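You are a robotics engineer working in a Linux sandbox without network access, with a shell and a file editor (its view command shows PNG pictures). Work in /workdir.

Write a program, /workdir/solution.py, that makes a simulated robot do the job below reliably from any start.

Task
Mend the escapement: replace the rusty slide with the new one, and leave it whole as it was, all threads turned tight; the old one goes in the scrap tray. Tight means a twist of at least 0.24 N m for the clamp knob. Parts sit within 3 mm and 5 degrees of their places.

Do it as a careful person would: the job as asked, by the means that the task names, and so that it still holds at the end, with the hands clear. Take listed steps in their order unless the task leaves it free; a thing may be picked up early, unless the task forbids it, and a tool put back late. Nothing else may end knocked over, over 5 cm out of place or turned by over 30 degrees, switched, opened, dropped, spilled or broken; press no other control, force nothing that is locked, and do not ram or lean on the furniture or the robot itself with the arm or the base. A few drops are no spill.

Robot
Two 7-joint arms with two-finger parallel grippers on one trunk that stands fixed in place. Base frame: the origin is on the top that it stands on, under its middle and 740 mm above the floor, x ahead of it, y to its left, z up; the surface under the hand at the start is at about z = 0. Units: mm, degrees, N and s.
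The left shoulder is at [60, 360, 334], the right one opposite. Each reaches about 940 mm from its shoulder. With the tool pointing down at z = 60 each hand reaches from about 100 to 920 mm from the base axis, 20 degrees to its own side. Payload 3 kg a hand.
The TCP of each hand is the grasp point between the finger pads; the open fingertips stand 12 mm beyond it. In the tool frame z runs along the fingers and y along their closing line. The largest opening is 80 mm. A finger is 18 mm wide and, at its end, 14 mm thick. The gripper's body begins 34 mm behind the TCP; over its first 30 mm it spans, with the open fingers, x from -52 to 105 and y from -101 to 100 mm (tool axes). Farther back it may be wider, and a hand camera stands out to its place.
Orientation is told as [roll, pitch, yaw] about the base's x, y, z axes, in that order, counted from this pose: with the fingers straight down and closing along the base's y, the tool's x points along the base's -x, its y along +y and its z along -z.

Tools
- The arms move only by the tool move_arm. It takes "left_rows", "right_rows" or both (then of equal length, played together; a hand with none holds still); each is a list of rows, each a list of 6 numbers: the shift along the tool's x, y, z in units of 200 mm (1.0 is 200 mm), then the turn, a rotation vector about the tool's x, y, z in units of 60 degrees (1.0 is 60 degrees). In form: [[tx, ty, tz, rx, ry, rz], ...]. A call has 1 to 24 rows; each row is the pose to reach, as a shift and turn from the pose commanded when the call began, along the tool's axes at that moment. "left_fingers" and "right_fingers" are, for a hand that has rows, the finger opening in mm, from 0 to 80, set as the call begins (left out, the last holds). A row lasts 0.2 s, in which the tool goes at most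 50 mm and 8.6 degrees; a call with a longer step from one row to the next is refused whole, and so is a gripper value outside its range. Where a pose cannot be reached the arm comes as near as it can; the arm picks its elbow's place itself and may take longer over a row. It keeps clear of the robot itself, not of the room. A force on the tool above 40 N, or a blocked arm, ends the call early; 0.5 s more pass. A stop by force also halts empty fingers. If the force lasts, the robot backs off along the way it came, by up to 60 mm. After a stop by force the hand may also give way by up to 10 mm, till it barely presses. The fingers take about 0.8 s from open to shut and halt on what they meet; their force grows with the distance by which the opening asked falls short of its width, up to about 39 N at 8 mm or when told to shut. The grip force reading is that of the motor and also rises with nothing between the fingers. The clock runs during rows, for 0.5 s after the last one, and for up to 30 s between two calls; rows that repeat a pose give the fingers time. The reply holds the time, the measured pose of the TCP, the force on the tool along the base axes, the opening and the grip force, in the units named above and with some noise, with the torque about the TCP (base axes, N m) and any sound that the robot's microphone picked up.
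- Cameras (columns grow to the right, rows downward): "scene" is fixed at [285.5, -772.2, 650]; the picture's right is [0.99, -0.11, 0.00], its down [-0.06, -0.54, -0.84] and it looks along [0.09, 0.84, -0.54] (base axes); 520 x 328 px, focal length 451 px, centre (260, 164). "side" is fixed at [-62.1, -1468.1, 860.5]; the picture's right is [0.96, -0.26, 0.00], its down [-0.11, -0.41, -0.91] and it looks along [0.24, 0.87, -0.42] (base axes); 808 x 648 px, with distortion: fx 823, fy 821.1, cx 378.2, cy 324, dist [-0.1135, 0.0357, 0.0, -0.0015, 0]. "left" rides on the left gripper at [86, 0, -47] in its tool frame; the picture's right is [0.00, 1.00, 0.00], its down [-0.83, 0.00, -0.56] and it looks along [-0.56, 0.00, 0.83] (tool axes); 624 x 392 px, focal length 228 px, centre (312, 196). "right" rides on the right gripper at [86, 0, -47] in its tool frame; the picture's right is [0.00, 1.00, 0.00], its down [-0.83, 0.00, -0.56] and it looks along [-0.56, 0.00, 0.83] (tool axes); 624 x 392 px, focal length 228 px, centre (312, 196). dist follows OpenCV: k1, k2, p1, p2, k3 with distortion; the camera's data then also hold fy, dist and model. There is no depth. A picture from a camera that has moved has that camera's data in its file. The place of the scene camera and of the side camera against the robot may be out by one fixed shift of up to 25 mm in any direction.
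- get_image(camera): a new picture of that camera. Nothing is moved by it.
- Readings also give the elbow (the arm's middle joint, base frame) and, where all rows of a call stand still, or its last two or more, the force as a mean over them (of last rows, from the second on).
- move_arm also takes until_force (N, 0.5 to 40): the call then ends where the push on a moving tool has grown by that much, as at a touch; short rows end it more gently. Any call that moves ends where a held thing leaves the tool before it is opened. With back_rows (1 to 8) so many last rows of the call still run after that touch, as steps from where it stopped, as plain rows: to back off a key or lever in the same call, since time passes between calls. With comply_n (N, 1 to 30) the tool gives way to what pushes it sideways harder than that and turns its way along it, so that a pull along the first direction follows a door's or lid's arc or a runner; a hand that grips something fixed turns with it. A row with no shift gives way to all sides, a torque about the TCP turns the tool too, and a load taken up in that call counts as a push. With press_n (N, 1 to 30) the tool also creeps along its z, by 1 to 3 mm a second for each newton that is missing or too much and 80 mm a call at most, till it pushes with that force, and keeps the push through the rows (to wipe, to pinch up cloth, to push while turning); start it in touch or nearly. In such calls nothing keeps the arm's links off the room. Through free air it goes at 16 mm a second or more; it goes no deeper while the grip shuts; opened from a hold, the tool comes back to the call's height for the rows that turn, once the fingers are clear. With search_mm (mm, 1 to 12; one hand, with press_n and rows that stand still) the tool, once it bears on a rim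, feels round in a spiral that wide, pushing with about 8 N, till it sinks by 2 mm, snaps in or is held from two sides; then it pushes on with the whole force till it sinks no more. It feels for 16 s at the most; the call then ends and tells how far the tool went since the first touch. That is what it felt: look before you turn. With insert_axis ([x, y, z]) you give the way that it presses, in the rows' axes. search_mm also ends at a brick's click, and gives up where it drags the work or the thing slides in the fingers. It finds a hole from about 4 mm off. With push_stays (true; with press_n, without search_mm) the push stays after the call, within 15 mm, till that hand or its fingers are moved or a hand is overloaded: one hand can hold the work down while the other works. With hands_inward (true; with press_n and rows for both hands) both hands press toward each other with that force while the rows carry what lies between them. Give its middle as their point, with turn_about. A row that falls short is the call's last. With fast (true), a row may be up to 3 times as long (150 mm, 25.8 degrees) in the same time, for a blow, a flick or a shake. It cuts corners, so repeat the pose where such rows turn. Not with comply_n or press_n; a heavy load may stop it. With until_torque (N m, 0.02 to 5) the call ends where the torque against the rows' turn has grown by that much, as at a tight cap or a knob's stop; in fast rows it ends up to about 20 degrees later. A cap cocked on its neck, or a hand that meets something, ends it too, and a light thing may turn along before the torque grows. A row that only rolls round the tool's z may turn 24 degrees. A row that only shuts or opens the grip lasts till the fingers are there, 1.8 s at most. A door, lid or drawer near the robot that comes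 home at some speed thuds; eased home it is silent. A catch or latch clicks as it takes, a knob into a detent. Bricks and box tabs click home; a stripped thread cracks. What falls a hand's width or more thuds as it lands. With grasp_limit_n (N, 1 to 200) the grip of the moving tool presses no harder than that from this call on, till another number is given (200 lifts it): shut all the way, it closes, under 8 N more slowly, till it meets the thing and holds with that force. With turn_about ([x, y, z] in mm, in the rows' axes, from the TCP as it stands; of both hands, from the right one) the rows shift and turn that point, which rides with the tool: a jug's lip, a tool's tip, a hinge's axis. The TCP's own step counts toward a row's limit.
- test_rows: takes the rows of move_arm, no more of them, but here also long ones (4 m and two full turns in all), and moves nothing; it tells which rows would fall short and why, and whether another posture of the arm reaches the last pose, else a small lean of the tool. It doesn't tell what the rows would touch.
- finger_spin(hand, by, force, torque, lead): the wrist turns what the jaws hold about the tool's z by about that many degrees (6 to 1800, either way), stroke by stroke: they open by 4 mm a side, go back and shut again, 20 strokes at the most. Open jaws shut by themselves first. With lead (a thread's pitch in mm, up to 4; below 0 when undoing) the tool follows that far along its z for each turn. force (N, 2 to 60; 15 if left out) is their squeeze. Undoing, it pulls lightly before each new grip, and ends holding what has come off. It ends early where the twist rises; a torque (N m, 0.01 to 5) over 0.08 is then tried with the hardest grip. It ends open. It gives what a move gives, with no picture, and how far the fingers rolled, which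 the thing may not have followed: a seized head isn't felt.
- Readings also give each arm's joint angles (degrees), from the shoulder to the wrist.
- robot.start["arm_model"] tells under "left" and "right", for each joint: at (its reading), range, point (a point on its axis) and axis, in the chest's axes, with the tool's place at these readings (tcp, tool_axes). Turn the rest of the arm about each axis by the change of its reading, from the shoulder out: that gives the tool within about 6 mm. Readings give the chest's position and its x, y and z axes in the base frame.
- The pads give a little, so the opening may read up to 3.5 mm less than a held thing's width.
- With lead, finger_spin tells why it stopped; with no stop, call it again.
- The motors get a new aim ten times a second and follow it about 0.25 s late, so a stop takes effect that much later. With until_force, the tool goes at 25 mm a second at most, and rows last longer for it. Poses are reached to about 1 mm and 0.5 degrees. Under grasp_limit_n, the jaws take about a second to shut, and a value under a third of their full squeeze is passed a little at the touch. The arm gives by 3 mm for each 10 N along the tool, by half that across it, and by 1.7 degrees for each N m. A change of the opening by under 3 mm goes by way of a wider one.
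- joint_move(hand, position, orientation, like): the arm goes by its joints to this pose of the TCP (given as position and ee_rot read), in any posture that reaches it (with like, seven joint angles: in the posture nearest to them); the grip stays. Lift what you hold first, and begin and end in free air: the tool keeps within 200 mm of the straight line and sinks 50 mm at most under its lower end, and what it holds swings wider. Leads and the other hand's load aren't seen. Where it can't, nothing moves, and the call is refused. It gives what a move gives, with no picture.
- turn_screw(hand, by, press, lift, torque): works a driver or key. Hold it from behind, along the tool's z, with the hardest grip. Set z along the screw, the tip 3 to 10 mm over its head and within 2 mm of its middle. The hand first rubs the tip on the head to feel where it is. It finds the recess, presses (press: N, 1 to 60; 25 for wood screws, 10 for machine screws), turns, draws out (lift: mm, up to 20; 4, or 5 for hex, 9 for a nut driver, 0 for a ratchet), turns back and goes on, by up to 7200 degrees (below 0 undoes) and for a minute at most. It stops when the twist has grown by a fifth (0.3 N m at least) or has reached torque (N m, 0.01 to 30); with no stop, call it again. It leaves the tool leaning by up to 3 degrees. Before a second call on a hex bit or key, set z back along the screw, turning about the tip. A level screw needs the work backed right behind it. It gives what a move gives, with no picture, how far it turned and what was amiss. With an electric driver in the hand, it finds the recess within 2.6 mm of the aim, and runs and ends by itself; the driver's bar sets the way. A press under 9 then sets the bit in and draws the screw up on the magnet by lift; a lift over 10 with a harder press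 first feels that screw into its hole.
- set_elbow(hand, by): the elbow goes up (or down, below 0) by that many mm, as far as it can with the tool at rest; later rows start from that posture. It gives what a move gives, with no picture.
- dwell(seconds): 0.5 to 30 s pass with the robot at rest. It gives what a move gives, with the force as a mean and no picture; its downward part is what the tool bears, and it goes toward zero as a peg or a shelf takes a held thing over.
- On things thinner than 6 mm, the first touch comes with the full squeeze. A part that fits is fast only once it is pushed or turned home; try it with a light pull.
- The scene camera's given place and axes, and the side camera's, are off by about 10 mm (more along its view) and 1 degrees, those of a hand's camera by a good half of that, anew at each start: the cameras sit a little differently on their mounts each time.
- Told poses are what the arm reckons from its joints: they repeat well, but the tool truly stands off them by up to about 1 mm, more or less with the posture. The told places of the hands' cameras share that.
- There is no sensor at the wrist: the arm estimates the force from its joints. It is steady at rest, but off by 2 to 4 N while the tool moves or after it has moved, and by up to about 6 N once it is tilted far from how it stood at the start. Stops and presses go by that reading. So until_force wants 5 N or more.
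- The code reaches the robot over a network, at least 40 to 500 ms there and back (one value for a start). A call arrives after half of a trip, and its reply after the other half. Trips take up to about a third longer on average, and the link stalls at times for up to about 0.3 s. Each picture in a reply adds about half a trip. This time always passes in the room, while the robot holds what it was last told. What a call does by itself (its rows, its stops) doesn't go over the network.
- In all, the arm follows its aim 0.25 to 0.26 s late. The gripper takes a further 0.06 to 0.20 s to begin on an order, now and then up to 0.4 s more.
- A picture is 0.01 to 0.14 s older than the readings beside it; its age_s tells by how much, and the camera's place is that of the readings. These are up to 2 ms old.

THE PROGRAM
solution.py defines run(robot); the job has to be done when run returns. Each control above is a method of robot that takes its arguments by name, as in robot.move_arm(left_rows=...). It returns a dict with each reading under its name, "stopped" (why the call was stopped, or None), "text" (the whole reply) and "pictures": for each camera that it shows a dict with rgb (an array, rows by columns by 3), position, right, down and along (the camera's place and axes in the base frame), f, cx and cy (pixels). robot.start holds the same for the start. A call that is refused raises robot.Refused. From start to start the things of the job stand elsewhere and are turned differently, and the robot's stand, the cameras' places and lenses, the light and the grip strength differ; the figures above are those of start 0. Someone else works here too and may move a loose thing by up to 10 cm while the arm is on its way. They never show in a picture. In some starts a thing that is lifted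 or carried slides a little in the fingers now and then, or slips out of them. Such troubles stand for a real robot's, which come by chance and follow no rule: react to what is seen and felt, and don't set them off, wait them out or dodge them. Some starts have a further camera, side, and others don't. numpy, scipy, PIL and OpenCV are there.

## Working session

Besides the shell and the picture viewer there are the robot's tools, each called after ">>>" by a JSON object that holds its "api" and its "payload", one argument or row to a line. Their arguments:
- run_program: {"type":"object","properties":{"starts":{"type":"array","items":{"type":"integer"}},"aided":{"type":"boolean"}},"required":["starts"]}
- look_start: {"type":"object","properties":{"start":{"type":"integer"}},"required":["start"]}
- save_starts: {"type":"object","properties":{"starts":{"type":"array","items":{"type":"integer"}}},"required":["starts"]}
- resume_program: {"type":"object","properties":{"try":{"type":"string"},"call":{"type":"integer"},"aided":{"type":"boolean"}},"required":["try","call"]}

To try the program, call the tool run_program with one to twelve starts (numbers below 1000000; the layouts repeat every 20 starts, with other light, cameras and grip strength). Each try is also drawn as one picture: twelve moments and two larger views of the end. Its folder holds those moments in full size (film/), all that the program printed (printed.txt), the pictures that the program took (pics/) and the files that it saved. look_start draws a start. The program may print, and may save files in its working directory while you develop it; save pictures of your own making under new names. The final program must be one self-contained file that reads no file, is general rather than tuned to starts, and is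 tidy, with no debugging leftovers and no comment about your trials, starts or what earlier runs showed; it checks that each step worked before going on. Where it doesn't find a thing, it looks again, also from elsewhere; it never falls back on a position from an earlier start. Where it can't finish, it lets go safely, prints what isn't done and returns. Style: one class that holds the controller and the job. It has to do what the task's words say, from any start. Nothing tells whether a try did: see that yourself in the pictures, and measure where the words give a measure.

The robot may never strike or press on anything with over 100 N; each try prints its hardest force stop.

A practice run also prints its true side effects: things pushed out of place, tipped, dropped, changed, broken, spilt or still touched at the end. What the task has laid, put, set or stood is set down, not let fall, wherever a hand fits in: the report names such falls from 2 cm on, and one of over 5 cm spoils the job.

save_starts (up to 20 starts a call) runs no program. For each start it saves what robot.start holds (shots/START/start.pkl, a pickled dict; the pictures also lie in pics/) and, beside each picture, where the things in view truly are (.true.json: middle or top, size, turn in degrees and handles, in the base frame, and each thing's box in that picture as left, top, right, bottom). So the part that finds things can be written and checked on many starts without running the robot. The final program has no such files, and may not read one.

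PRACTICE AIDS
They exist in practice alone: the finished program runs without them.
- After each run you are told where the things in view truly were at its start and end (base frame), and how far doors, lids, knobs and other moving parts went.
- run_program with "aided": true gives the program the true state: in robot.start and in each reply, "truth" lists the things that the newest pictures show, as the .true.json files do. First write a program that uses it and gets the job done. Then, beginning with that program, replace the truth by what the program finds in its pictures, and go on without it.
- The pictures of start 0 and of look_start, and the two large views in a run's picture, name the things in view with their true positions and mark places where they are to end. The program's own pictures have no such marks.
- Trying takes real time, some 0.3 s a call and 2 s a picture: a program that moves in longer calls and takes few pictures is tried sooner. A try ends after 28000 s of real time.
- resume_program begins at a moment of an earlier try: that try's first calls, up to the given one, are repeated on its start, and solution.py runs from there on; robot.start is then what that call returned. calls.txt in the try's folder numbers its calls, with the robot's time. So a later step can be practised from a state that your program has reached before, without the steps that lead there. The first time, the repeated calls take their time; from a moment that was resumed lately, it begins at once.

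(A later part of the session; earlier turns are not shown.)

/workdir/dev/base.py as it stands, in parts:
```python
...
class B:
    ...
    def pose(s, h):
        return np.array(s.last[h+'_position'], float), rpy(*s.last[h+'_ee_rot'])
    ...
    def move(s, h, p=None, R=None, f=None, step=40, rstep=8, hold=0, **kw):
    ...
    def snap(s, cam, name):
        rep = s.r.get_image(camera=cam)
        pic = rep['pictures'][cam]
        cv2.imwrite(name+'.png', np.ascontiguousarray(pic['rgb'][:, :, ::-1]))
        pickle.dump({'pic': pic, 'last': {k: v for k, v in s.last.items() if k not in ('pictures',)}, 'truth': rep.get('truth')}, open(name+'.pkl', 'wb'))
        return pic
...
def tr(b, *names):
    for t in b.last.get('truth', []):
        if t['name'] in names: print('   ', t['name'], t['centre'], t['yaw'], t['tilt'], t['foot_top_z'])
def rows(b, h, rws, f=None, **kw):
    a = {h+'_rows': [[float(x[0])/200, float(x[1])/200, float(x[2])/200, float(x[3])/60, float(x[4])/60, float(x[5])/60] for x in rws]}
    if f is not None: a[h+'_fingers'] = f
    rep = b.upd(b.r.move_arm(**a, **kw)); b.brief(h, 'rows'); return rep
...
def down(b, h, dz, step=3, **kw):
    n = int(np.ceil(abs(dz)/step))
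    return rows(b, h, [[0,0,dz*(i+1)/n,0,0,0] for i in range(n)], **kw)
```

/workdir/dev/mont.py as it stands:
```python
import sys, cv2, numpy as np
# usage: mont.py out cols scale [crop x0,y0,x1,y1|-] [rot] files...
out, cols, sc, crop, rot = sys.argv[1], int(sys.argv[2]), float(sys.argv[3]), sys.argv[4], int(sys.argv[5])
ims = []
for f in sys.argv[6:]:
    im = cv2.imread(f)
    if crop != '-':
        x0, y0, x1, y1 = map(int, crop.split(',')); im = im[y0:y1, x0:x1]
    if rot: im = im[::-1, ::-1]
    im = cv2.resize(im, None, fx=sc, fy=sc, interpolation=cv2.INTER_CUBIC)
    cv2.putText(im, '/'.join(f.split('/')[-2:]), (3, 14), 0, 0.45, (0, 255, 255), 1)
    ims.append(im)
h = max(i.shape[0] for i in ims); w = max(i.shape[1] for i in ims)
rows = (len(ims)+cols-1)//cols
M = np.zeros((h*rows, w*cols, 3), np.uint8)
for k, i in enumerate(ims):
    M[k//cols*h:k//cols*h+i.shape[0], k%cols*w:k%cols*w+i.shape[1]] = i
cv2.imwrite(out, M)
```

>>> {"api": "resume_program", "payload": {
  "try": "006_start0",
  "call": 66,
  "aided": true
}}

```text
start 0: the program ran to its end; ended at 308 s after 43 calls; force stops 1, the hardest at 40 N; side effects: none; picture: runs/007_start0/film.png
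truly, at the start (base frame, mm): new slide middle [241.0, -173.0, 10.0], turned 3.0 degrees; cover plate middle [240.0, -20.0, 68.0], turned -90.0 degrees; clamp knob middle [240.0, -20.0, 87.0], turned -90.0 degrees; scrap tray top [210.0, 260.0, 4.0], turned -90.0 degrees; leaflet middle [447.0, 195.0, 133.0], turned -74.0 degrees; scrap tray middle [210.0, 260.0, 15.0], turned -90.0 degrees
truly, at the end (base frame, mm): new slide middle [241.0, -173.0, 10.0], turned 3.0 degrees; cover plate middle [419.0, -271.0, 5.0], turned -90.0 degrees; clamp knob middle [419.0, -140.0, 15.0], turned -174.0 degrees; rusty slide middle [215.0, 244.0, 14.0], turned -90.0 degrees; scrap tray top [210.0, 260.0, 4.0], turned -90.0 degrees; leaflet middle [447.0, 195.0, 133.0], turned -74.0 degrees; scrap tray middle [210.0, 260.0, 15.0], turned -90.0 degrees
gf 0.1 j [2.0, 3.7, 57.9, 158.8, -9.0, 19.4, -21.9] stop None
move t 290.4 p [239.6, -20.1, 105.0] r [0.2, 0.1, -179.9] F [-1.0, -0.8, 0.4] T [0.04, 0.09, -0.24] op 79.8 gf 0.1 j [-16.9, 8.5, 73.8, 158.1, -23.5, 21.3, -101.2] stop None
move t 291.9 p [240.0, -20.7, 150.2] r [0.0, -0.1, 179.9] F [1.2, 0.4, 1.0] T [-0.03, 0.29, -0.18] op 79.8 gf 0.1 j [-53.7, 17.1, 109.9, 157.6, -31.0, 32.3, -95.9] stop None
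move t 293.4 p [241.0, -147.2, 150.2] r [-0.2, 0.0, -177.8] F [0.2, -1.1, 1.3] T [0.25, 0.28, -0.04] op 51.7 gf 0.0 j [-87.7, 39.3, 120.7, 173.8, -53.3, 42.6, -97.9] stop None
move t 294.7 p [241.1, -147.9, 149.1] r [-0.2, 0.0, -177.8] F [-0.3, -1.4, 2.0] T [0.18, 0.21, -0.2] op 49.7 gf 0.0 j [-87.9, 39.2, 120.6, 173.9, -53.5, 42.4, -97.9] stop None
move t 295.8 p [241.1, -147.9, 149.1] r [-0.2, 0.0, -177.8] F [-0.2, -1.5, 2.0] T [0.22, 0.23, -0.21] op 49.7 gf 0.0 j [-87.9, 39.2, 120.6, 173.9, -53.5, 42.4, -97.9] stop None
rows t 298.1 p [241.0, -147.9, 148.9] r [-0.2, 0.0, -177.8] F [-0.1, -1.0, 1.8] T [0.2, 0.31, -0.17] op 0.0 gf 0.0 j [-87.8, 39.2, 120.5, 173.9, -53.5, 42.3, -97.9] stop None
move t 299.2 p [241.0, -147.9, 149.0] r [-0.2, 0.0, -177.8] F [-0.2, -0.8, 1.7] T [0.17, 0.29, -0.19] op 0.0 gf 0.1 j [-87.8, 39.2, 120.5, 173.9, -53.5, 42.3, -97.9] stop None
    new slide [241.0, -173.0, 10.0] 3.0 0 [0.0, 20.0]
move t 302.3 p [239.5, -19.7, 149.7] r [0.1, 0.0, 90.0] F [1.3, -2.1, -0.4] T [0.38, 0.39, -0.14] op 0.0 gf 0.1 j [-70.0, 10.3, 128.9, 158.5, -16.4, 29.1, -16.3] stop None
move t 303.1 p [240.3, -20.4, 115.1] r [0.0, 0.1, 90.2] F [-0.3, -1.5, 0.8] T [0.3, 0.18, -0.07] op 0.0 gf 0.0 j [-62.3, 0.5, 124.1, 159.0, -1.2, 21.3, -27.2] stop None
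    new slide [241.0, -173.0, 10.0] 3.0 0 [0.0, 20.0]
rows t 306.6 p [240.0, -20.4, 97.8] r [-0.1, 0.1, 90.2] F [0.5, 0.2, 1.7] T [-0.17, 0.23, -0.25] op 0.0 gf 0.1 j [-62.7, -5.5, 128.0, 158.6, 13.3, 18.5, -37.5] stop stopped in row 13 (right hand): the force on the tool passed its limit at 40 N (the readings are from after the stop); the commanded pose is now the measured one
    new slide [241.0, -173.0, 10.0] 3.0 0 [0.0, 20.0]
rows t 307.9 p [240.1, -20.4, 97.8] r [-0.1, 0.1, 90.2] F [0.6, 0.2, 0.6] T [0.03, 0.32, -0.14] op 0.0 gf 0.1 j [-62.6, -5.5, 127.8, 158.6, 13.3, 18.5, -37.5] stop stopped in row 2 (right hand): the force on the tool changed by as much as was asked; the commanded pose now lies on the row's line, as far along as the tool got
    new slide [241.0, -173.0, 10.0] 3.0 0 [0.0, 20.0]
```

```bash
cd /workdir; R=runs/007_start0; cut -c1-200 $R/printed.txt | head -22;  python3 dev/mont.py v/a.png 2 1.7 90,20,530,330 0 $R/i0.png $R/i1.png $R/i2.png $R/i3.png; python3 dev/mont.py v/b.png 3 1 60,0,560,392 0 $R/r0.png $R/r2.png $R/r3.png $R/s0.png $R/n0.png $R/n1.png $R/n2.png $R/n3.png $R/n4.png
```

```text
move t 249.4 p [240.0, -19.9, 80.2] r [0.0, 0.2, 90.1] F [-0.7, -1.6, 1.1] T [0.14, 0.14, -0.18] op 44.9 gf 0.2 j [-47.9, -17.9, 119.7, 155.3, 45.4, 22.0, -60.3] stop None
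rows t 253.4 p [239.9, -20.0, 55.2] r [0.0, 0.2, 90.1] F [-0.6, -0.9, 0.6] T [0.18, 0.25, -0.01] op 39.9 gf 0.0 j [-56.8, -22.5, 130.6, 153.0, 55.4, 20.7, -67.7] stop None
move t 254.6 p [240.3, -20.2, 63.7] r [0.0, -0.3, 90.1] F [-0.9, -2.2, -1.1] T [0.33, -0.01, -0.09] op 39.9 gf 0.1 j [-54.6, -20.7, 127.8, 153.9, 52.9, 20.6, -66.1] stop None
rows t 256.3 p [240.2, -20.1, 63.7] r [-0.1, -0.3, 90.1] F [-1.3, -1.8, -0.8] T [0.33, -0.04, -0.16] op 23.8 gf 27.6 j [-54.5, -20.7, 127.8, 154.0, 53.0, 20.5, -66.1] stop None
rows t 260.2 p [239.8, -20.4, 124.1] r [0.0, -0.4, 90.1] F [-1.6, -0.9, -3.1] T [0.28, 0.04, -0.23] op 23.8 gf 26.9 j [-17.7, -14.8, 86.9, 157.6, 34.4, 27.1, -52.4] stop None
    rusty slide [240.0, -21.0, 112.0] -90.0 0 [102.0, 122.0]
move t 261.6 p [240.8, -20.3, 169.8] r [0.0, 0.1, 90.1] F [-0.5, -1.9, -2.2] T [0.26, 0.07, -0.11] op 23.8 gf 27.0 j [-1.5, -24.3, 69.4, 156.3, 37.5, 39.2, -54.9] stop None
move t 264.8 p [215.7, 245.5, 170.7] r [0.1, 0.0, 90.0] F [-0.4, -0.5, -4.0] T [0.16, 0.09, -0.31] op 23.8 gf 27.9 j [32.1, 34.7, 47.9, 108.5, -32.6, 51.5, 6.1] stop None
move t 266.4 p [215.3, 244.6, 44.8] r [0.1, 0.0, 90.1] F [-0.6, -0.8, -1.2] T [0.14, 0.05, -0.07] op 23.8 gf 27.8 j [39.1, 47.5, 38.1, 106.6, -43.3, 41.5, 12.2] stop None
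rows t 270.4 p [215.6, 245.4, 26.3] r [0.1, 0.0, 90.0] F [0.4, -1.3, -0.2] T [0.22, 0.29, -0.15] op 23.8 gf 26.9 j [40.4, 49.6, 36.5, 105.5, -44.3, 40.3, 12.7] stop stopped in row 16 (right hand): the
    rusty slide [216.0, 245.0, 14.0] -90.0 0 [4.0, 25.0]
rows t 272.5 p [215.4, 244.7, 25.3] r [0.1, 0.1, 90.0] F [0.0, -0.8, 2.1] T [0.05, 0.26, -0.12] op 39.8 gf 0.1 j [40.4, 49.6, 36.4, 105.6, -44.4, 40.1, 12.8] stop None
move t 274.0 p [214.2, 244.1, 169.1] r [0.0, 0.0, 90.0] F [0.4, -2.1, -1.1] T [0.34, 0.21, -0.16] op 39.8 gf 0.2 j [32.6, 34.2, 47.4, 109.0, -32.2, 51.0, 6.0] stop None
move t 276.3 p [238.8, -18.6, 161.2] r [0.0, -0.2, 90.1] F [-1.8, 0.2, -0.8] T [0.12, 0.02, -0.19] op 79.8 gf 0.0 j [9.4, -15.0, 57.3, 157.9, 24.0, 32.5, -44.9] stop None
move t 277.5 p [240.6, -20.5, 105.1] r [-0.2, 0.2, 89.6] F [-1.5, -0.8, -0.5] T [0.2, -0.04, -0.01] op 79.8 gf 0.0 j [-4.0, 4.2, 63.4, 158.7, -12.1, 19.8, -18.9] stop None
move t 280.9 p [240.3, -20.0, 104.2] r [-0.1, 0.1, 0.1] F [0.9, -1.0, -0.6] T [0.14, 0.27, -0.12] op 79.8 gf 0.1 j [8.6, 3.2, 51.7, 158.8, -7.5, 19.4, 67.3] stop None
move t 282.6 p [280.6, -20.2, 117.1] r [0.3, 29.8, 0.4] F [0.4, -1.0, 1.7] T [0.23, 0.3, -0.26] op 79.8 gf 0.1 j [-5.0, 16.1, 53.0, 142.3, 12.6, 48.6, 38.8] stop None
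move t 284.3 p [240.0, -19.9, 119.7] r [-0.1, 0.0, -0.4] F [-0.6, -2.0, -0.4] T [0.34, 0.14, -0.15] op 79.8 gf 0.1 j [3.1, -2.3, 60.1, 159.0, 4.9, 22.3, 59.1] stop None
move t 287.4 p [240.3, -19.5, 104.7] r [0.1, -0.1, 90.3] F [2.0, -0.7, -0.6] T [0.1, 0.26, -0.11] op 79.8 gf 0.1 j [2.0, 3.7, 57.9, 158.8, -9.0, 19.4, -21.9] stop None
move t 290.4 p [239.6, -20.1, 105.0] r [0.2, 0.1, -179.9] F [-1.0, -0.8, 0.4] T [0.04, 0.09, -0.24] op 79.8 gf 0.1 j [-16.9, 8.5, 73.8, 158.1, -23.5, 21.3, -101.2] stop None
move t 291.9 p [240.0, -20.7, 150.2] r [0.0, -0.1, 179.9] F [1.2, 0.4, 1.0] T [-0.03, 0.29, -0.18] op 79.8 gf 0.1 j [-53.7, 17.1, 109.9, 157.6, -31.0, 32.3, -95.9] stop None
move t 293.4 p [241.0, -147.2, 150.2] r [-0.2, 0.0, -177.8] F [0.2, -1.1, 1.3] T [0.25, 0.28, -0.04] op 51.7 gf 0.0 j [-87.7, 39.3, 120.7, 173.8, -53.3, 42.6, -97.9] stop None
```

View /workdir/v/a.png

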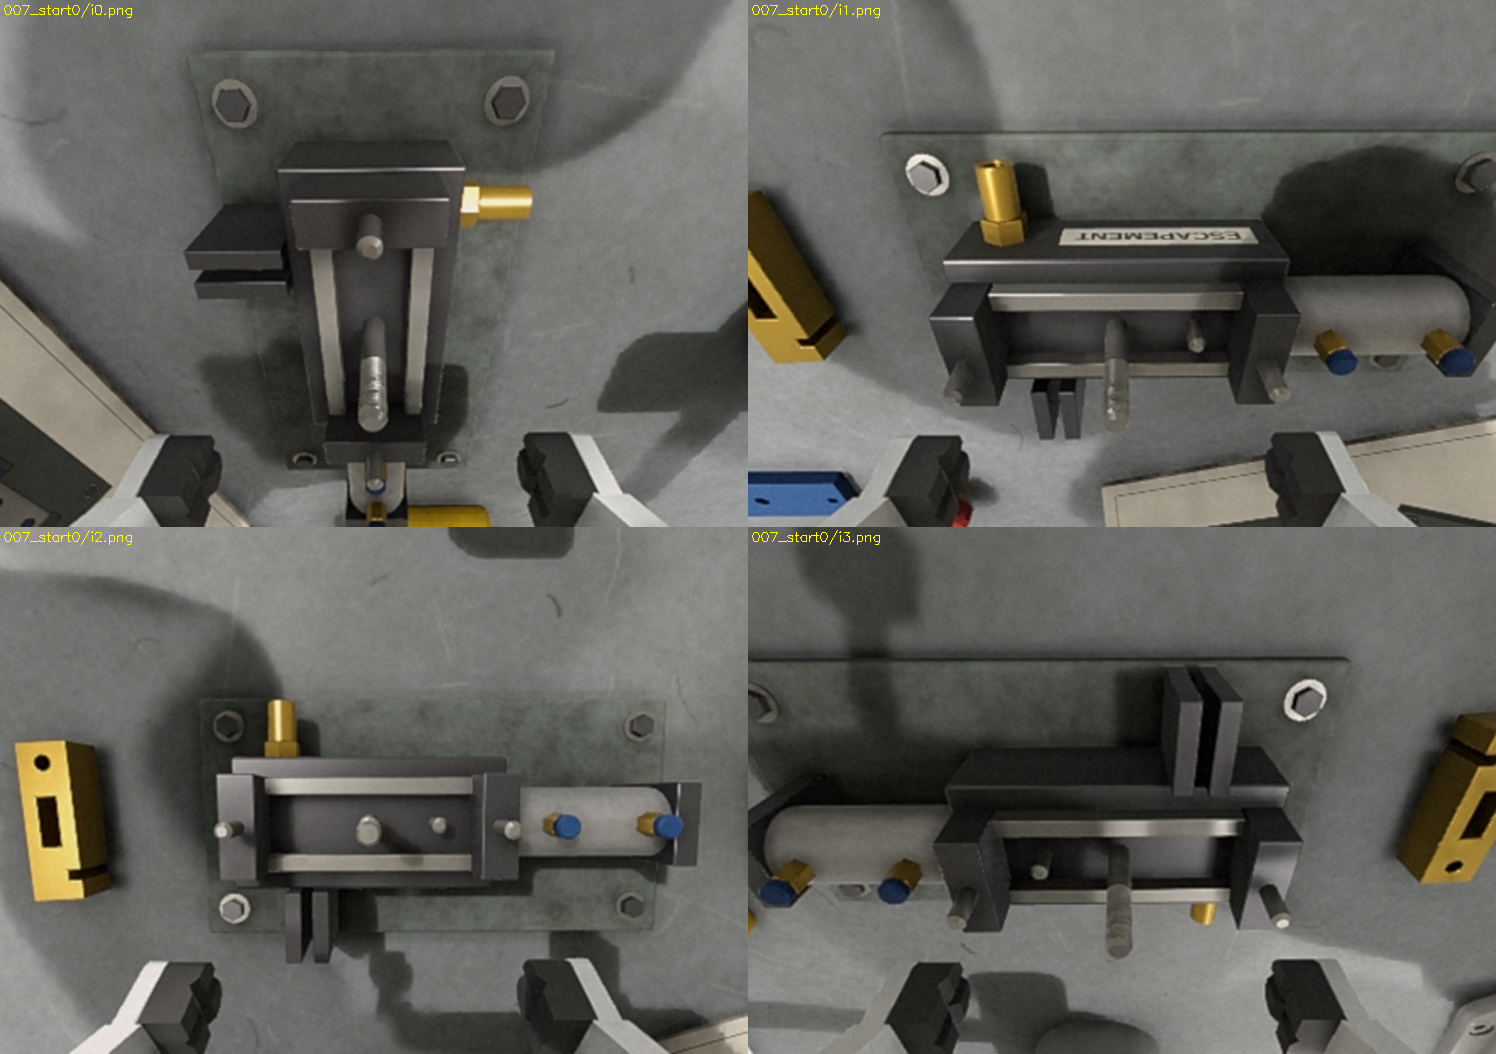

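```bash
cd /workdir; R=runs/007_start0; python3 dev/mont.py v/b.png 3 1 60,0,560,392 0 $R/r0.png $R/r2.png $R/s0.png; cat $R/calls.txt | sed -n 66,112p | tr '\n' ';'
```

```text
66 247.9 s get_image;67 249.4 s move_arm;68 253.4 s move_arm;69 253.6 s get_image;70 254.6 s move_arm;71 256.3 s move_arm;72 256.4 s get_image;73 260.2 s move_arm;74 260.3 s get_image;75 261.6 s move_arm;76 264.8 s move_arm;77 266.4 s move_arm;78 266.5 s get_image;79 270.4 s move_arm;80 270.6 s get_image;81 272.5 s move_arm;82 274.0 s move_arm;83 274.1 s get_image;84 276.3 s move_arm;85 277.5 s move_arm;86 277.6 s get_image;87 280.9 s move_arm;88 281.0 s get_image;89 282.6 s move_arm;90 282.7 s get_image;91 284.3 s move_arm;92 287.4 s move_arm;93 290.4 s move_arm;94 290.6 s get_image;95 291.9 s move_arm;96 293.4 s move_arm;97 294.7 s move_arm;98 294.9 s get_image;99 295.8 s move_arm;100 298.1 s move_arm;101 298.2 s get_image;102 299.2 s move_arm;103 302.3 s move_arm;104 303.1 s move_arm;105 303.3 s get_image;106 306.6 s move_arm;107 306.7 s get_image;108 307.9 s move_arm;109 308.1 s get_image;
```

View /workdir/v/b.png

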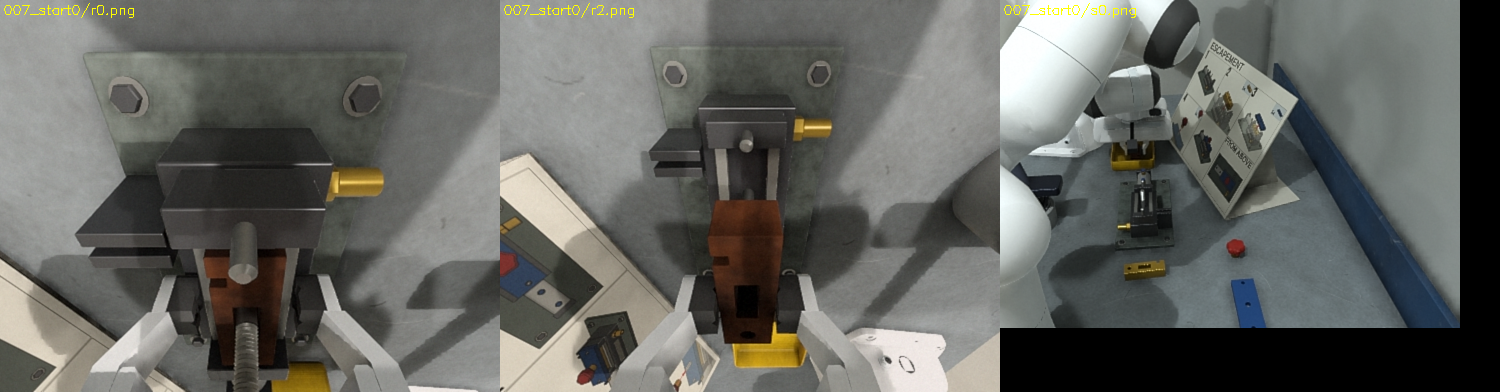

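```bash
cd /workdir
cat > dev/kin.py <<'EOF'
import numpy as np, pickle
from scipy.spatial.transform import Rotation as Rot
from scipy.optimize import least_squares
R0 = np.diag([-1.0, 1.0, -1.0])
def rpy(r, p, y): return Rot.from_euler('xyz', [r, p, y], degrees=True).as_matrix() @ R0
d = pickle.load(open('/workdir/shots/0/start.pkl', 'rb'))
def fk(h, q):
    m = d['arm_model'][h]; R = np.eye(3); t = np.zeros(3); pts = []
    for a, p, ax, qi in zip(m['at'], m['point'], m['axis'], q):
        p = np.array(p); pts.append(R @ p + t + [0, 0, 334])
        Ri = Rot.from_rotvec(np.array(ax)/np.linalg.norm(ax)*np.radians(qi-a)).as_matrix()
        t = t + R @ (p - Ri @ p); R = R @ Ri
    return R @ np.array(m['tcp']) + t + [0, 0, 334], R @ np.array(m['tool_axes']).T, pts
if __name__ == '__main__':
    np.set_printoptions(precision=1, suppress=True)
    for q in ([-87.7, 39.3, 120.7, 173.8, -53.3, 42.6, -97.9], [-19.3, -60.9, 96.8, 170.8, 91.3, 60.4, -8.4], [40.4, 49.6, 36.5, 105.5, -44.3, 40.3, 12.7], [-56.8, -22.5, 130.6, 153.0, 55.4, 20.7, -67.7]):
        p, R, pts = fk('right', q); print(p, Rot.from_matrix(R @ R0.T).as_euler('xyz', degrees=True), pts[3], pts[4])
EOF
python3 dev/kin.py
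cat > dev/e7.py <<'EOF'
def settle(b, h, p, R):
    for i in range(3):
        b.move(h, p, R, hold=1)
        if np.linalg.norm(b.pose(h)[0]-p) < 0.35: break
def run(robot):
    b = B(robot)
    K = np.array([240, -20, 0.])
    b.move('right', K+[0,0,300], rpy(0,0,90))
    b.move('right', [450,-500,350], rpy(0,0,0))
    h = 'left'
    b.move(h, [300,50,350], rpy(0,0,-45))
    b.move(h, [241,-173,150], rpy(0,0,3), f=50)
    print(robot.test_rows(left_rows=[[0,0,0.64,0,0,0]])['text'])
    print(robot.test_rows(left_rows=[[0,0,0,0,0,-1.5],[0,2,0.64,0,0,0]]))
    b.move(h, [241,-173,60], rpy(0,0,3)); b.snap(h, 'n0')
    b.move(h, [241,-173,30], rpy(0,0,3), step=10)
    settle(b, h, np.array([241,-173,22]), rpy(0,0,3)); b.snap('scene', 's0'); b.snap('side', 's1')
    rows(b, h, [[0]*6], f=0, grasp_limit_n=30); b.snap(h, 'n1')
    b.move(h, [241,-173,150], rpy(0,0,3)); tr(b, 'new slide')
    b.move(h, K+[0,0,150], rpy(0,0,-90))
    for off in ([0,0], [1,0], [2,0], [0,1], [0,2], [0,3]):
        print('=== off', off)
        settle(b, h, K+[off[0],off[1],112], rpy(0,0,-90)); b.snap(h, 'n2'); tr(b, 'new slide')
        down(b, h, 52, 2.2, until_force=8); tr(b, 'new slide')
        z = b.pose(h)[0][2]
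        down(b, h, z-114, 6)
EOF
cat dev/base.py dev/e7.py > solution.py
```

```text
[ 240.9 -147.6  149.8] [  -0.2   -0.  -177.7] [ 137.7 -524.6  605.3] [ 232.3 -235.7  356.7]
[ 249.  -173.    79.2] [-0.2  0.2 -0.2] [-178.  -189.8  479.2] [ 162.8 -158.9  286.5]
[215.3 245.4  26.2] [ 0.1  0.1 90. ] [ 244.2 -138.7  488.3] [235.2 159.8 233.3]
[239.9 -20.   55. ] [ 0.1  0.2 90.1] [  19.1 -182.9  605.5] [158.8 -52.8 262.3]
```

>>> {"api": "resume_program", "payload": {
  "try": "007_start0",
  "call": 92,
  "aided": true
}}

```text
start 0: the program ran to its end; ended at 367 s after 52 calls; force stops 5, the hardest at 40 N; side effects: esc slide is still touched; picture: runs/008_start0/film.png
truly, at the start (base frame, mm): new slide middle [241.0, -173.0, 10.0], turned 3.0 degrees; cover plate middle [240.0, -20.0, 68.0], turned -90.0 degrees; clamp knob middle [240.0, -20.0, 87.0], turned -90.0 degrees; scrap tray top [210.0, 260.0, 4.0], turned -90.0 degrees; leaflet middle [447.0, 195.0, 133.0], turned -74.0 degrees; scrap tray middle [210.0, 260.0, 15.0], turned -90.0 degrees
truly, at the end (base frame, mm): new slide middle [239.0, -16.0, 101.0], turned -90.0 degrees; cover plate middle [419.0, -271.0, 5.0], turned -90.0 degrees; clamp knob middle [419.0, -140.0, 15.0], turned -174.0 degrees; rusty slide middle [215.0, 244.0, 14.0], turned -90.0 degrees; leaflet middle [447.0, 195.0, 133.0], turned -74.0 degrees; scrap tray middle [210.0, 260.0, 15.0], turned -90.0 degrees
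lide [240.0, -19.0, 52.0] -90.0 0 [42.0, 62.0]
rows t 347.5 p [240.3, -18.4, 113.2] r [0.3, 0.0, -89.9] F [-0.1, -0.1, -2.7] T [-0.05, -0.1, -0.14] op 23.8 gf 27.4 j [1.4, 9.6, 59.3, 152.2, -21.2, 24.2, -10.1] stop None
=== off [0, 2]
move t 348.5 p [240.3, -18.6, 113.2] r [0.3, 0.0, -89.9] F [0.2, 0.1, -2.6] T [-0.12, -0.01, -0.1] op 23.8 gf 27.5 j [1.5, 9.6, 59.3, 152.2, -21.2, 24.1, -10.1] stop None
move t 349.6 p [239.9, -18.3, 111.7] r [-0.2, 0.0, -90.0] F [0.0, -0.3, -2.4] T [0.04, 0.02, 0.06] op 23.8 gf 27.7 j [1.5, 10.1, 59.1, 152.1, -21.2, 24.2, -10.3] stop None
move t 350.6 p [239.9, -18.0, 112.0] r [-0.2, 0.1, -89.9] F [0.0, -0.7, -2.5] T [0.0, -0.04, 0.0] op 23.8 gf 27.1 j [1.3, 10.0, 59.3, 152.1, -20.9, 24.3, -10.5] stop None
    new slide [240.0, -17.0, 100.0] -90.0 1 [90.0, 110.0]
rows t 355.2 p [240.0, -17.6, 76.3] r [-0.2, 0.0, -89.9] F [-0.3, 0.1, -1.9] T [0.0, -0.02, 0.1] op 23.8 gf 27.5 j [12.2, 17.6, 45.3, 150.2, -36.2, 21.1, 0.5] stop stopped in row 18 (left hand): the force on the tool changed by as much as was asked; the commanded pose now lies on the row's line, as far along as the tool got
    new slide [240.0, -17.0, 64.0] -90.0 1 [54.0, 75.0]
rows t 357.3 p [239.4, -17.3, 113.5] r [-0.2, 0.1, -89.9] F [0.6, 0.3, -1.9] T [-0.22, 0.18, -0.05] op 23.8 gf 26.5 j [0.9, 9.3, 59.9, 152.4, -19.5, 24.3, -11.5] stop None
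=== off [0, 3]
move t 358.3 p [240.5, -17.2, 111.9] r [-0.2, 0.0, -89.9] F [0.8, 0.1, -1.8] T [-0.07, 0.2, 0.09] op 23.8 gf 27.8 j [1.5, 9.8, 59.0, 152.2, -20.5, 24.2, -10.9] stop None
move t 359.4 p [240.3, -16.9, 112.3] r [0.3, 0.0, -90.4] F [0.5, 0.0, -1.7] T [-0.11, 0.2, 0.02] op 23.8 gf 27.4 j [1.7, 9.5, 58.9, 152.4, -21.0, 23.9, -10.8] stop None
move t 360.4 p [240.2, -16.8, 111.7] r [0.3, 0.0, -89.9] F [0.5, -0.1, -1.8] T [-0.04, 0.04, -0.03] op 23.8 gf 27.4 j [2.0, 9.6, 58.6, 152.4, -21.2, 23.9, -10.2] stop None
    new slide [240.0, -16.0, 100.0] -90.0 1 [89.0, 110.0]
rows t 365.0 p [239.2, -17.4, 75.9] r [-0.1, 0.1, -90.0] F [-1.0, 0.1, -2.3] T [-0.06, 0.0, 0.09] op 23.8 gf 27.1 j [12.5, 17.5, 45.0, 150.3, -36.2, 21.0, 0.6] stop stopped in row 18 (left hand): the force on the tool changed by as much as was asked; the commanded pose now lies on the row's line, as far along as the tool got
    new slide [239.0, -17.0, 64.0] -90.0 1 [53.0, 75.0]
rows t 367.1 p [239.6, -16.5, 113.4] r [-0.1, 0.1, -89.9] F [-0.8, 0.9, -3.3] T [-0.21, 0.05, -0.1] op 23.8 gf 27.5 j [1.2, 9.1, 59.7, 152.6, -19.3, 24.2, -11.7] stop None
```

```bash
cd /workdir; R=runs/008_start0; sed -e 's/ T \[[^]]*\]//' $R/printed.txt | cut -c1-420 | sed -e 's/stopped in row \([0-9]*\).*/STOP \1/' | awk 'NR>14{sub(/ j \[[^]]*\]/,"")} {print}';  python3 dev/mont.py v/b.png 2 1.2 - 0 $R/n0.png $R/n1.png $R/s0.png $R/n2.png
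```

```text
move t 289.2 p [239.6, -19.4, 300.2] r [0.1, -0.3, 90.1] F [-0.6, -0.9, 0.6] op 79.8 gf 0.2 j [18.6, -35.3, 41.5, 149.5, 26.3, 60.9, -49.0] stop None
move t 292.8 p [448.7, -501.3, 353.9] r [-0.3, 0.1, -0.2] F [-0.1, -0.2, -0.4] op 79.8 gf 0.3 j [-32.9, -25.0, 11.9, 140.5, 5.2, 64.1, -24.2] stop None
move t 295.5 p [299.8, 49.9, 350.5] r [0.1, 0.1, -45.1] F [0.4, 1.5, 0.4] op 80.0 gf 0.0 j [31.4, -29.9, 18.9, 144.0, 10.2, 65.0, -1.4] stop None
move t 297.8 p [240.8, -173.4, 149.5] r [0.2, 0.2, 3.3] F [0.0, 0.9, 1.1] op 50.1 gf 0.0 j [37.8, 21.4, 33.6, 123.8, -18.1, 39.8, 86.9] stop None
every row is in reach
{'stopped': None, 'text': 'left hand would fall short: row 1 (row 1: the arm would meet the other arm; short by 0.0 mm and 20.0 degrees; another posture of the arm reaches the last pose)', 'left hand would fall short': 'row 1 (row 1: the arm would meet the other arm; short by 0.0 mm and 20.0 degrees; another posture of the arm reaches the last pose)', 'truth': [{'name': 'new slide', 'centre': [241.0, -173.0, 10.0], '
move t 299.4 p [241.9, -173.7, 60.2] r [-0.4, -0.1, 2.7] F [0.0, -0.6, 1.1] op 50.1 gf 0.0 j [43.8, 32.5, 25.7, 122.6, -27.5, 30.1, 92.7] stop None
move t 301.1 p [241.2, -172.4, 30.2] r [0.2, -0.2, 3.1] F [1.7, -1.4, 1.7] op 50.1 gf 0.1 j [46.3, 36.3, 22.7, 121.2, -29.8, 28.1, 94.8] stop None
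move t 302.1 p [240.7, -173.3, 23.0] r [0.3, -0.2, 3.0] F [0.7, -3.7, -0.2] op 50.1 gf 0.0 j [46.9, 37.4, 22.1, 120.6, -30.2, 27.7, 95.1] stop None
move t 303.2 p [241.0, -173.6, 22.7] r [0.3, 0.2, 3.3] F [-1.4, -2.6, 4.2] op 50.1 gf 0.0 j [46.6, 37.5, 22.4, 120.5, -29.8, 27.7, 94.9] stop None
move t 304.2 p [240.7, -173.6, 22.7] r [0.3, 0.1, 3.1] F [-1.3, -3.6, 5.5] op 50.1 gf 0.0 j [46.6, 37.5, 22.4, 120.5, -29.9, 27.7, 94.8] stop None
rows t 306.6 p [240.8, -173.6, 22.4] r [0.4, 0.0, 2.6] F [-3.3, 0.1, 13.4] op 23.8 gf 27.8 j [46.7, 37.6, 22.3, 120.4, -30.0, 27.9, 94.5] stop None
move t 307.7 p [240.3, -174.4, 22.5] r [0.0, 0.0, 2.8] F [-0.2, -2.9, 0.5] op 23.8 gf 27.1 j [46.8, 37.5, 22.2, 120.5, -30.1, 27.3, 94.7] stop STOP 1
    new slide [240.0, -174.0, 10.0] 3.0 0 [0.0, 20.0]
move t 308.7 p [236.0, -173.1, 29.7] r [-1.2, -0.3, -3.2] F [0.5, -0.8, -2.0] op 23.8 gf 27.4 stop STOP 2
=== off [0, 0]
move t 309.7 p [232.3, -174.0, 31.4] r [-2.3, -0.5, -5.6] F [-0.5, -2.1, -1.2] op 23.8 gf 26.9 stop STOP 2
move t 310.8 p [225.9, -174.2, 33.6] r [-3.8, -1.0, -9.6] F [0.6, -1.5, -2.5] op 23.8 gf 27.1 stop STOP 2
move t 311.7 p [223.3, -174.3, 34.4] r [-4.1, -1.2, -11.2] F [-0.1, -1.0, -2.5] op 23.8 gf 27.2 stop STOP 2
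    new slide [223.0, -175.0, 22.0] -11.0 5 [10.0, 34.0]
rows t 313.3 p [222.8, -175.1, 31.2] r [-3.6, -1.1, -11.3] F [-0.8, -1.8, -0.6] op 23.8 gf 26.9 stop STOP 3
    new slide [222.0, -176.0, 19.0] -11.0 4 [7.0, 30.0]
rows t 316.8 p [222.7, -168.2, 114.4] r [-4.1, -1.1, -11.3] F [0.6, 0.2, -2.7] op 23.8 gf 27.2 stop None
=== off [1, 0]
move t 319.6 p [241.2, -19.9, 112.2] r [-0.2, 0.0, -89.9] F [-0.4, 1.0, -1.7] op 23.8 gf 27.7 stop None
    new slide [241.0, -19.0, 100.0] -90.0 1 [90.0, 110.0]
rows t 325.3 p [240.4, -19.9, 64.3] r [-0.2, 0.0, -90.0] F [-0.8, -0.4, -1.1] op 23.8 gf 27.2 stop STOP 24
    new slide [240.0, -19.0, 52.0] -90.0 0 [42.0, 62.0]
rows t 327.8 p [241.0, -19.8, 113.8] r [-0.1, 0.0, -89.9] F [-0.6, -0.9, -2.5] op 23.8 gf 27.6 stop None
=== off [2, 0]
move t 328.8 p [241.5, -20.6, 112.2] r [-0.2, 0.0, -90.0] F [-0.9, -1.4, -2.1] op 23.8 gf 26.9 stop None
move t 329.9 p [242.7, -19.4, 112.6] r [0.4, 0.0, -90.0] F [-1.6, -1.2, -1.9] op 23.8 gf 27.4 stop None
move t 330.9 p [242.5, -20.2, 111.5] r [-0.2, 0.0, -90.0] F [-1.1, -0.9, -1.7] op 23.8 gf 27.5 stop None
    new slide [242.0, -20.0, 99.0] -90.0 0 [89.0, 109.0]
rows t 334.5 p [241.0, -21.0, 87.0] r [-0.2, 0.1, -89.9] F [-6.1, 1.1, -1.3] op 23.8 gf 27.4 stop STOP 13
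    new slide [241.0, -20.0, 75.0] -90.0 0 [65.0, 85.0]
rows t 336.2 p [242.4, -19.9, 113.6] r [-0.1, 0.0, -89.9] F [-0.4, 0.4, -1.4] op 23.8 gf 27.2 stop None
=== off [0, 1]
move t 337.2 p [239.6, -19.2, 112.5] r [-0.2, 0.0, -90.5] F [0.2, 0.2, -1.2] op 23.8 gf 27.2 stop None
move t 338.3 p [239.7, -19.2, 112.0] r [-0.2, 0.0, -89.9] F [0.2, -0.2, -1.7] op 23.8 gf 27.4 stop None
move t 339.3 p [240.4, -19.2, 111.7] r [0.3, 0.0, -89.9] F [0.3, -0.5, -1.7] op 23.8 gf 27.1 stop None
    new slide [241.0, -18.0, 100.0] -90.0 0 [90.0, 110.0]
rows t 345.0 p [240.1, -19.9, 64.3] r [0.3, 0.0, -90.0] F [-0.7, -0.7, -2.1] op 23.8 gf 27.2 stop STOP 24
    new slide [240.0, -19.0, 52.0] -90.0 0 [42.0, 62.0]
rows t 347.5 p [240.3, -18.4, 113.2] r [0.3, 0.0, -89.9] F [-0.1, -0.1, -2.7] op 23.8 gf 27.4 stop None
=== off [0, 2]
move t 348.5 p [240.3, -18.6, 113.2] r [0.3, 0.0, -89.9] F [0.2, 0.1, -2.6] op 23.8 gf 27.5 stop None
move t 349.6 p [239.9, -18.3, 111.7] r [-0.2, 0.0, -90.0] F [0.0, -0.3, -2.4] op 23.8 gf 27.7 stop None
move t 350.6 p [239.9, -18.0, 112.0] r [-0.2, 0.1, -89.9] F [0.0, -0.7, -2.5] op 23.8 gf 27.1 stop None
    new slide [240.0, -17.0, 100.0] -90.0 1 [90.0, 110.0]
rows t 355.2 p [240.0, -17.6, 76.3] r [-0.2, 0.0, -89.9] F [-0.3, 0.1, -1.9] op 23.8 gf 27.5 stop STOP 18
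    new slide [240.0, -17.0, 64.0] -90.0 1 [54.0, 75.0]
rows t 357.3 p [239.4, -17.3, 113.5] r [-0.2, 0.1, -89.9] F [0.6, 0.3, -1.9] op 23.8 gf 26.5 stop None
=== off [0, 3]
move t 358.3 p [240.5, -17.2, 111.9] r [-0.2, 0.0, -89.9] F [0.8, 0.1, -1.8] op 23.8 gf 27.8 stop None
move t 359.4 p [240.3, -16.9, 112.3] r [0.3, 0.0, -90.4] F [0.5, 0.0, -1.7] op 23.8 gf 27.4 stop None
move t 360.4 p [240.2, -16.8, 111.7] r [0.3, 0.0, -89.9] F [0.5, -0.1, -1.8] op 23.8 gf 27.4 stop None
    new slide [240.0, -16.0, 100.0] -90.0 1 [89.0, 110.0]
rows t 365.0 p [239.2, -17.4, 75.9] r [-0.1, 0.1, -90.0] F [-1.0, 0.1, -2.3] op 23.8 gf 27.1 stop STOP 18
    new slide [239.0, -17.0, 64.0] -90.0 1 [53.0, 75.0]
rows t 367.1 p [239.6, -16.5, 113.4] r [-0.1, 0.1, -89.9] F [-0.8, 0.9, -3.3] op 23.8 gf 27.5 stop None
```

```bash
cd /workdir; R=runs/008_start0; sed -n 13,14p $R/printed.txt | cut -c170-600; python3 dev/mont.py v/c.png 1 4 120,150,320,310 0 $R/s0.png; python3 dev/mont.py v/d.png 1 4 290,300,450,440 0 $R/s1.png; python3 -c "
import cv2,numpy as np
a=cv2.imread('v/c.png');b=cv2.imread('v/d.png');c=cv2.imread('v/b.png')[:470]
M=np.zeros((640+470,1500,3),np.uint8);M[:640,:800]=a;M[:560,800:1440]=b;M[640:,:c.shape[1]]=c;cv2.imwrite('v/a.png',M)"
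```

```text
ped in row 1 (left hand): the force on the tool passed its limit at 40 N (the readings are from after the stop); the commanded pose is now the measured one
```

View /workdir/v/a.png

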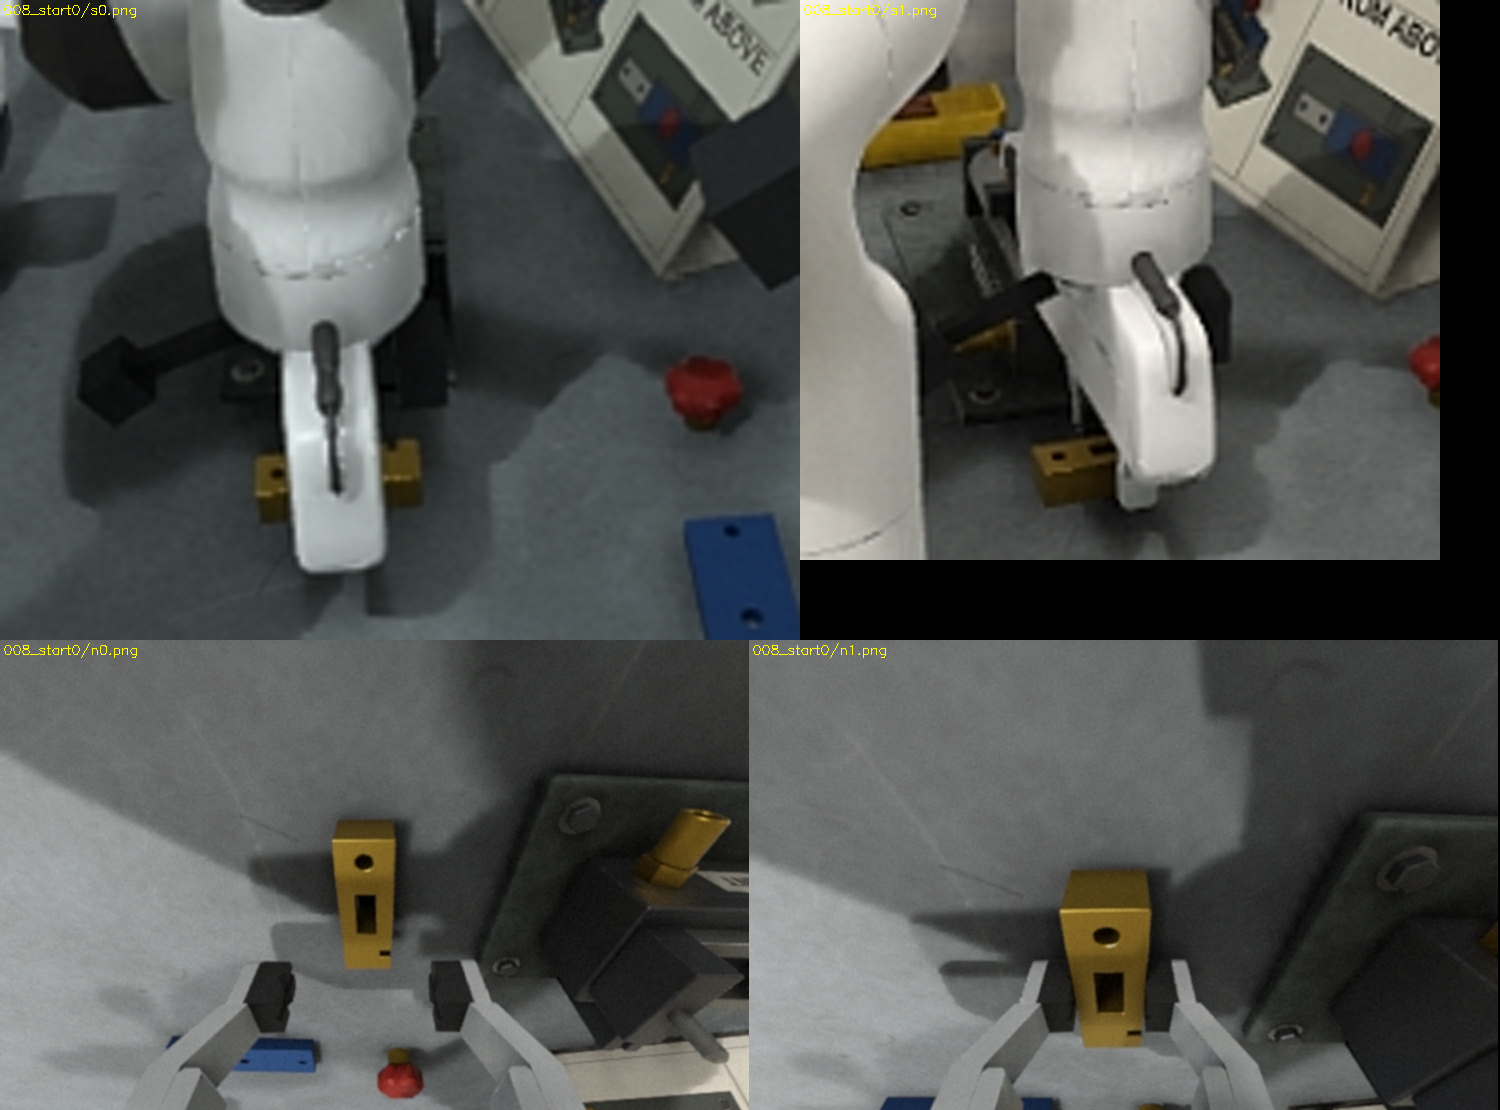

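```bash
cd /workdir
tail -1 runs/008_start0/calls.txt
cat >> dev/base.py <<'EOF'
def settle(b, h, p, R):
    for i in range(3):
        b.move(h, p, R, hold=1)
        if np.linalg.norm(b.pose(h)[0]-p) < 0.5: break
def _brief(s, h, tag=''):
    L = s.last; st = s.rep.get('stopped')
    print(tag, L['t'], L[h+'_position'], L[h+'_ee_rot'], 'F', L[h+'_force'], 'Tz', L[h+'_ft_torque'][2], 'op', L[h+'_opening'], L[h+'_gripper_force'], (st or '')[11:75], s.rep.get('sound', ''), [l for l in s.rep['text'].split('\n') if not l.startswith(('left', 'right', 'chest', 't:', 'stopped'))] or '')
B.brief = _brief
EOF
cat > dev/e8.py <<'EOF'
def run(robot):
    b = B(robot)
    K = np.array([240, -20, 0.])
    h = 'left'; R = rpy(0,0,-90)
    b.move(h, K+[0,-0.7,112], R)
    down(b, h, 52, 2.2, until_force=8); tr(b, 'new slide')
    rows(b, h, [[0]*6], f=45)
    b.move(h, K+[0,0,150], R); b.snap(h, 'a0')
    b.move(h, [419,-271,150], R, f=62)
    b.move(h, [419,-271,40], R); b.snap(h, 'a1')
    b.move(h, [419,-271,14.5], R, step=8)
    rows(b, h, [[0]*6], f=0, grasp_limit_n=30)
    b.move(h, [419,-271,150], R); tr(b, 'cover plate')
    b.move(h, K+[0,0,150], R)
    for off, dy in (([1.5,0], 0), ([0,2.5], 0), ([0,0], 2), ([0,0], 0)):
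        print('=== off', off, dy)
        settle(b, h, K+[off[0],off[1],106], rpy(0,0,-90+dy)); b.snap(h, 'c2'); tr(b, 'cover plate')
        down(b, h, 33, 1.5, until_force=10); tr(b, 'cover plate')
        z = b.pose(h)[0][2]
        if dy or any(off): down(b, h, z-108, 6)
    rows(b, h, [[0]*6], f=62)
    b.move(h, K+[0,0,150], R); tr(b, 'cover plate')
    b.move(h, [419,-140,150], R, f=62)
    b.move(h, [419,-140,60], rpy(0,0,-84)); b.snap(h, 'k0')
    b.move(h, [419,-140,22], rpy(0,0,-84), step=8)
    rows(b, h, [[0]*6], f=0, grasp_limit_n=30); b.snap(h, 'k1')
    b.move(h, [419,-140,150]); tr(b, 'clamp knob')
    b.move(h, K+[0,0,150], rpy(0,0,0))
    settle(b, h, K+[0,0,113], rpy(0,0,0)); b.snap(h, 'k2'); tr(b, 'clamp knob')
    down(b, h, 16, 1, until_force=6); tr(b, 'clamp knob'); b.snap(h, 'k3')
EOF
cat dev/base.py dev/e8.py > solution.py
```

```text
144 367.1 s move_arm
```

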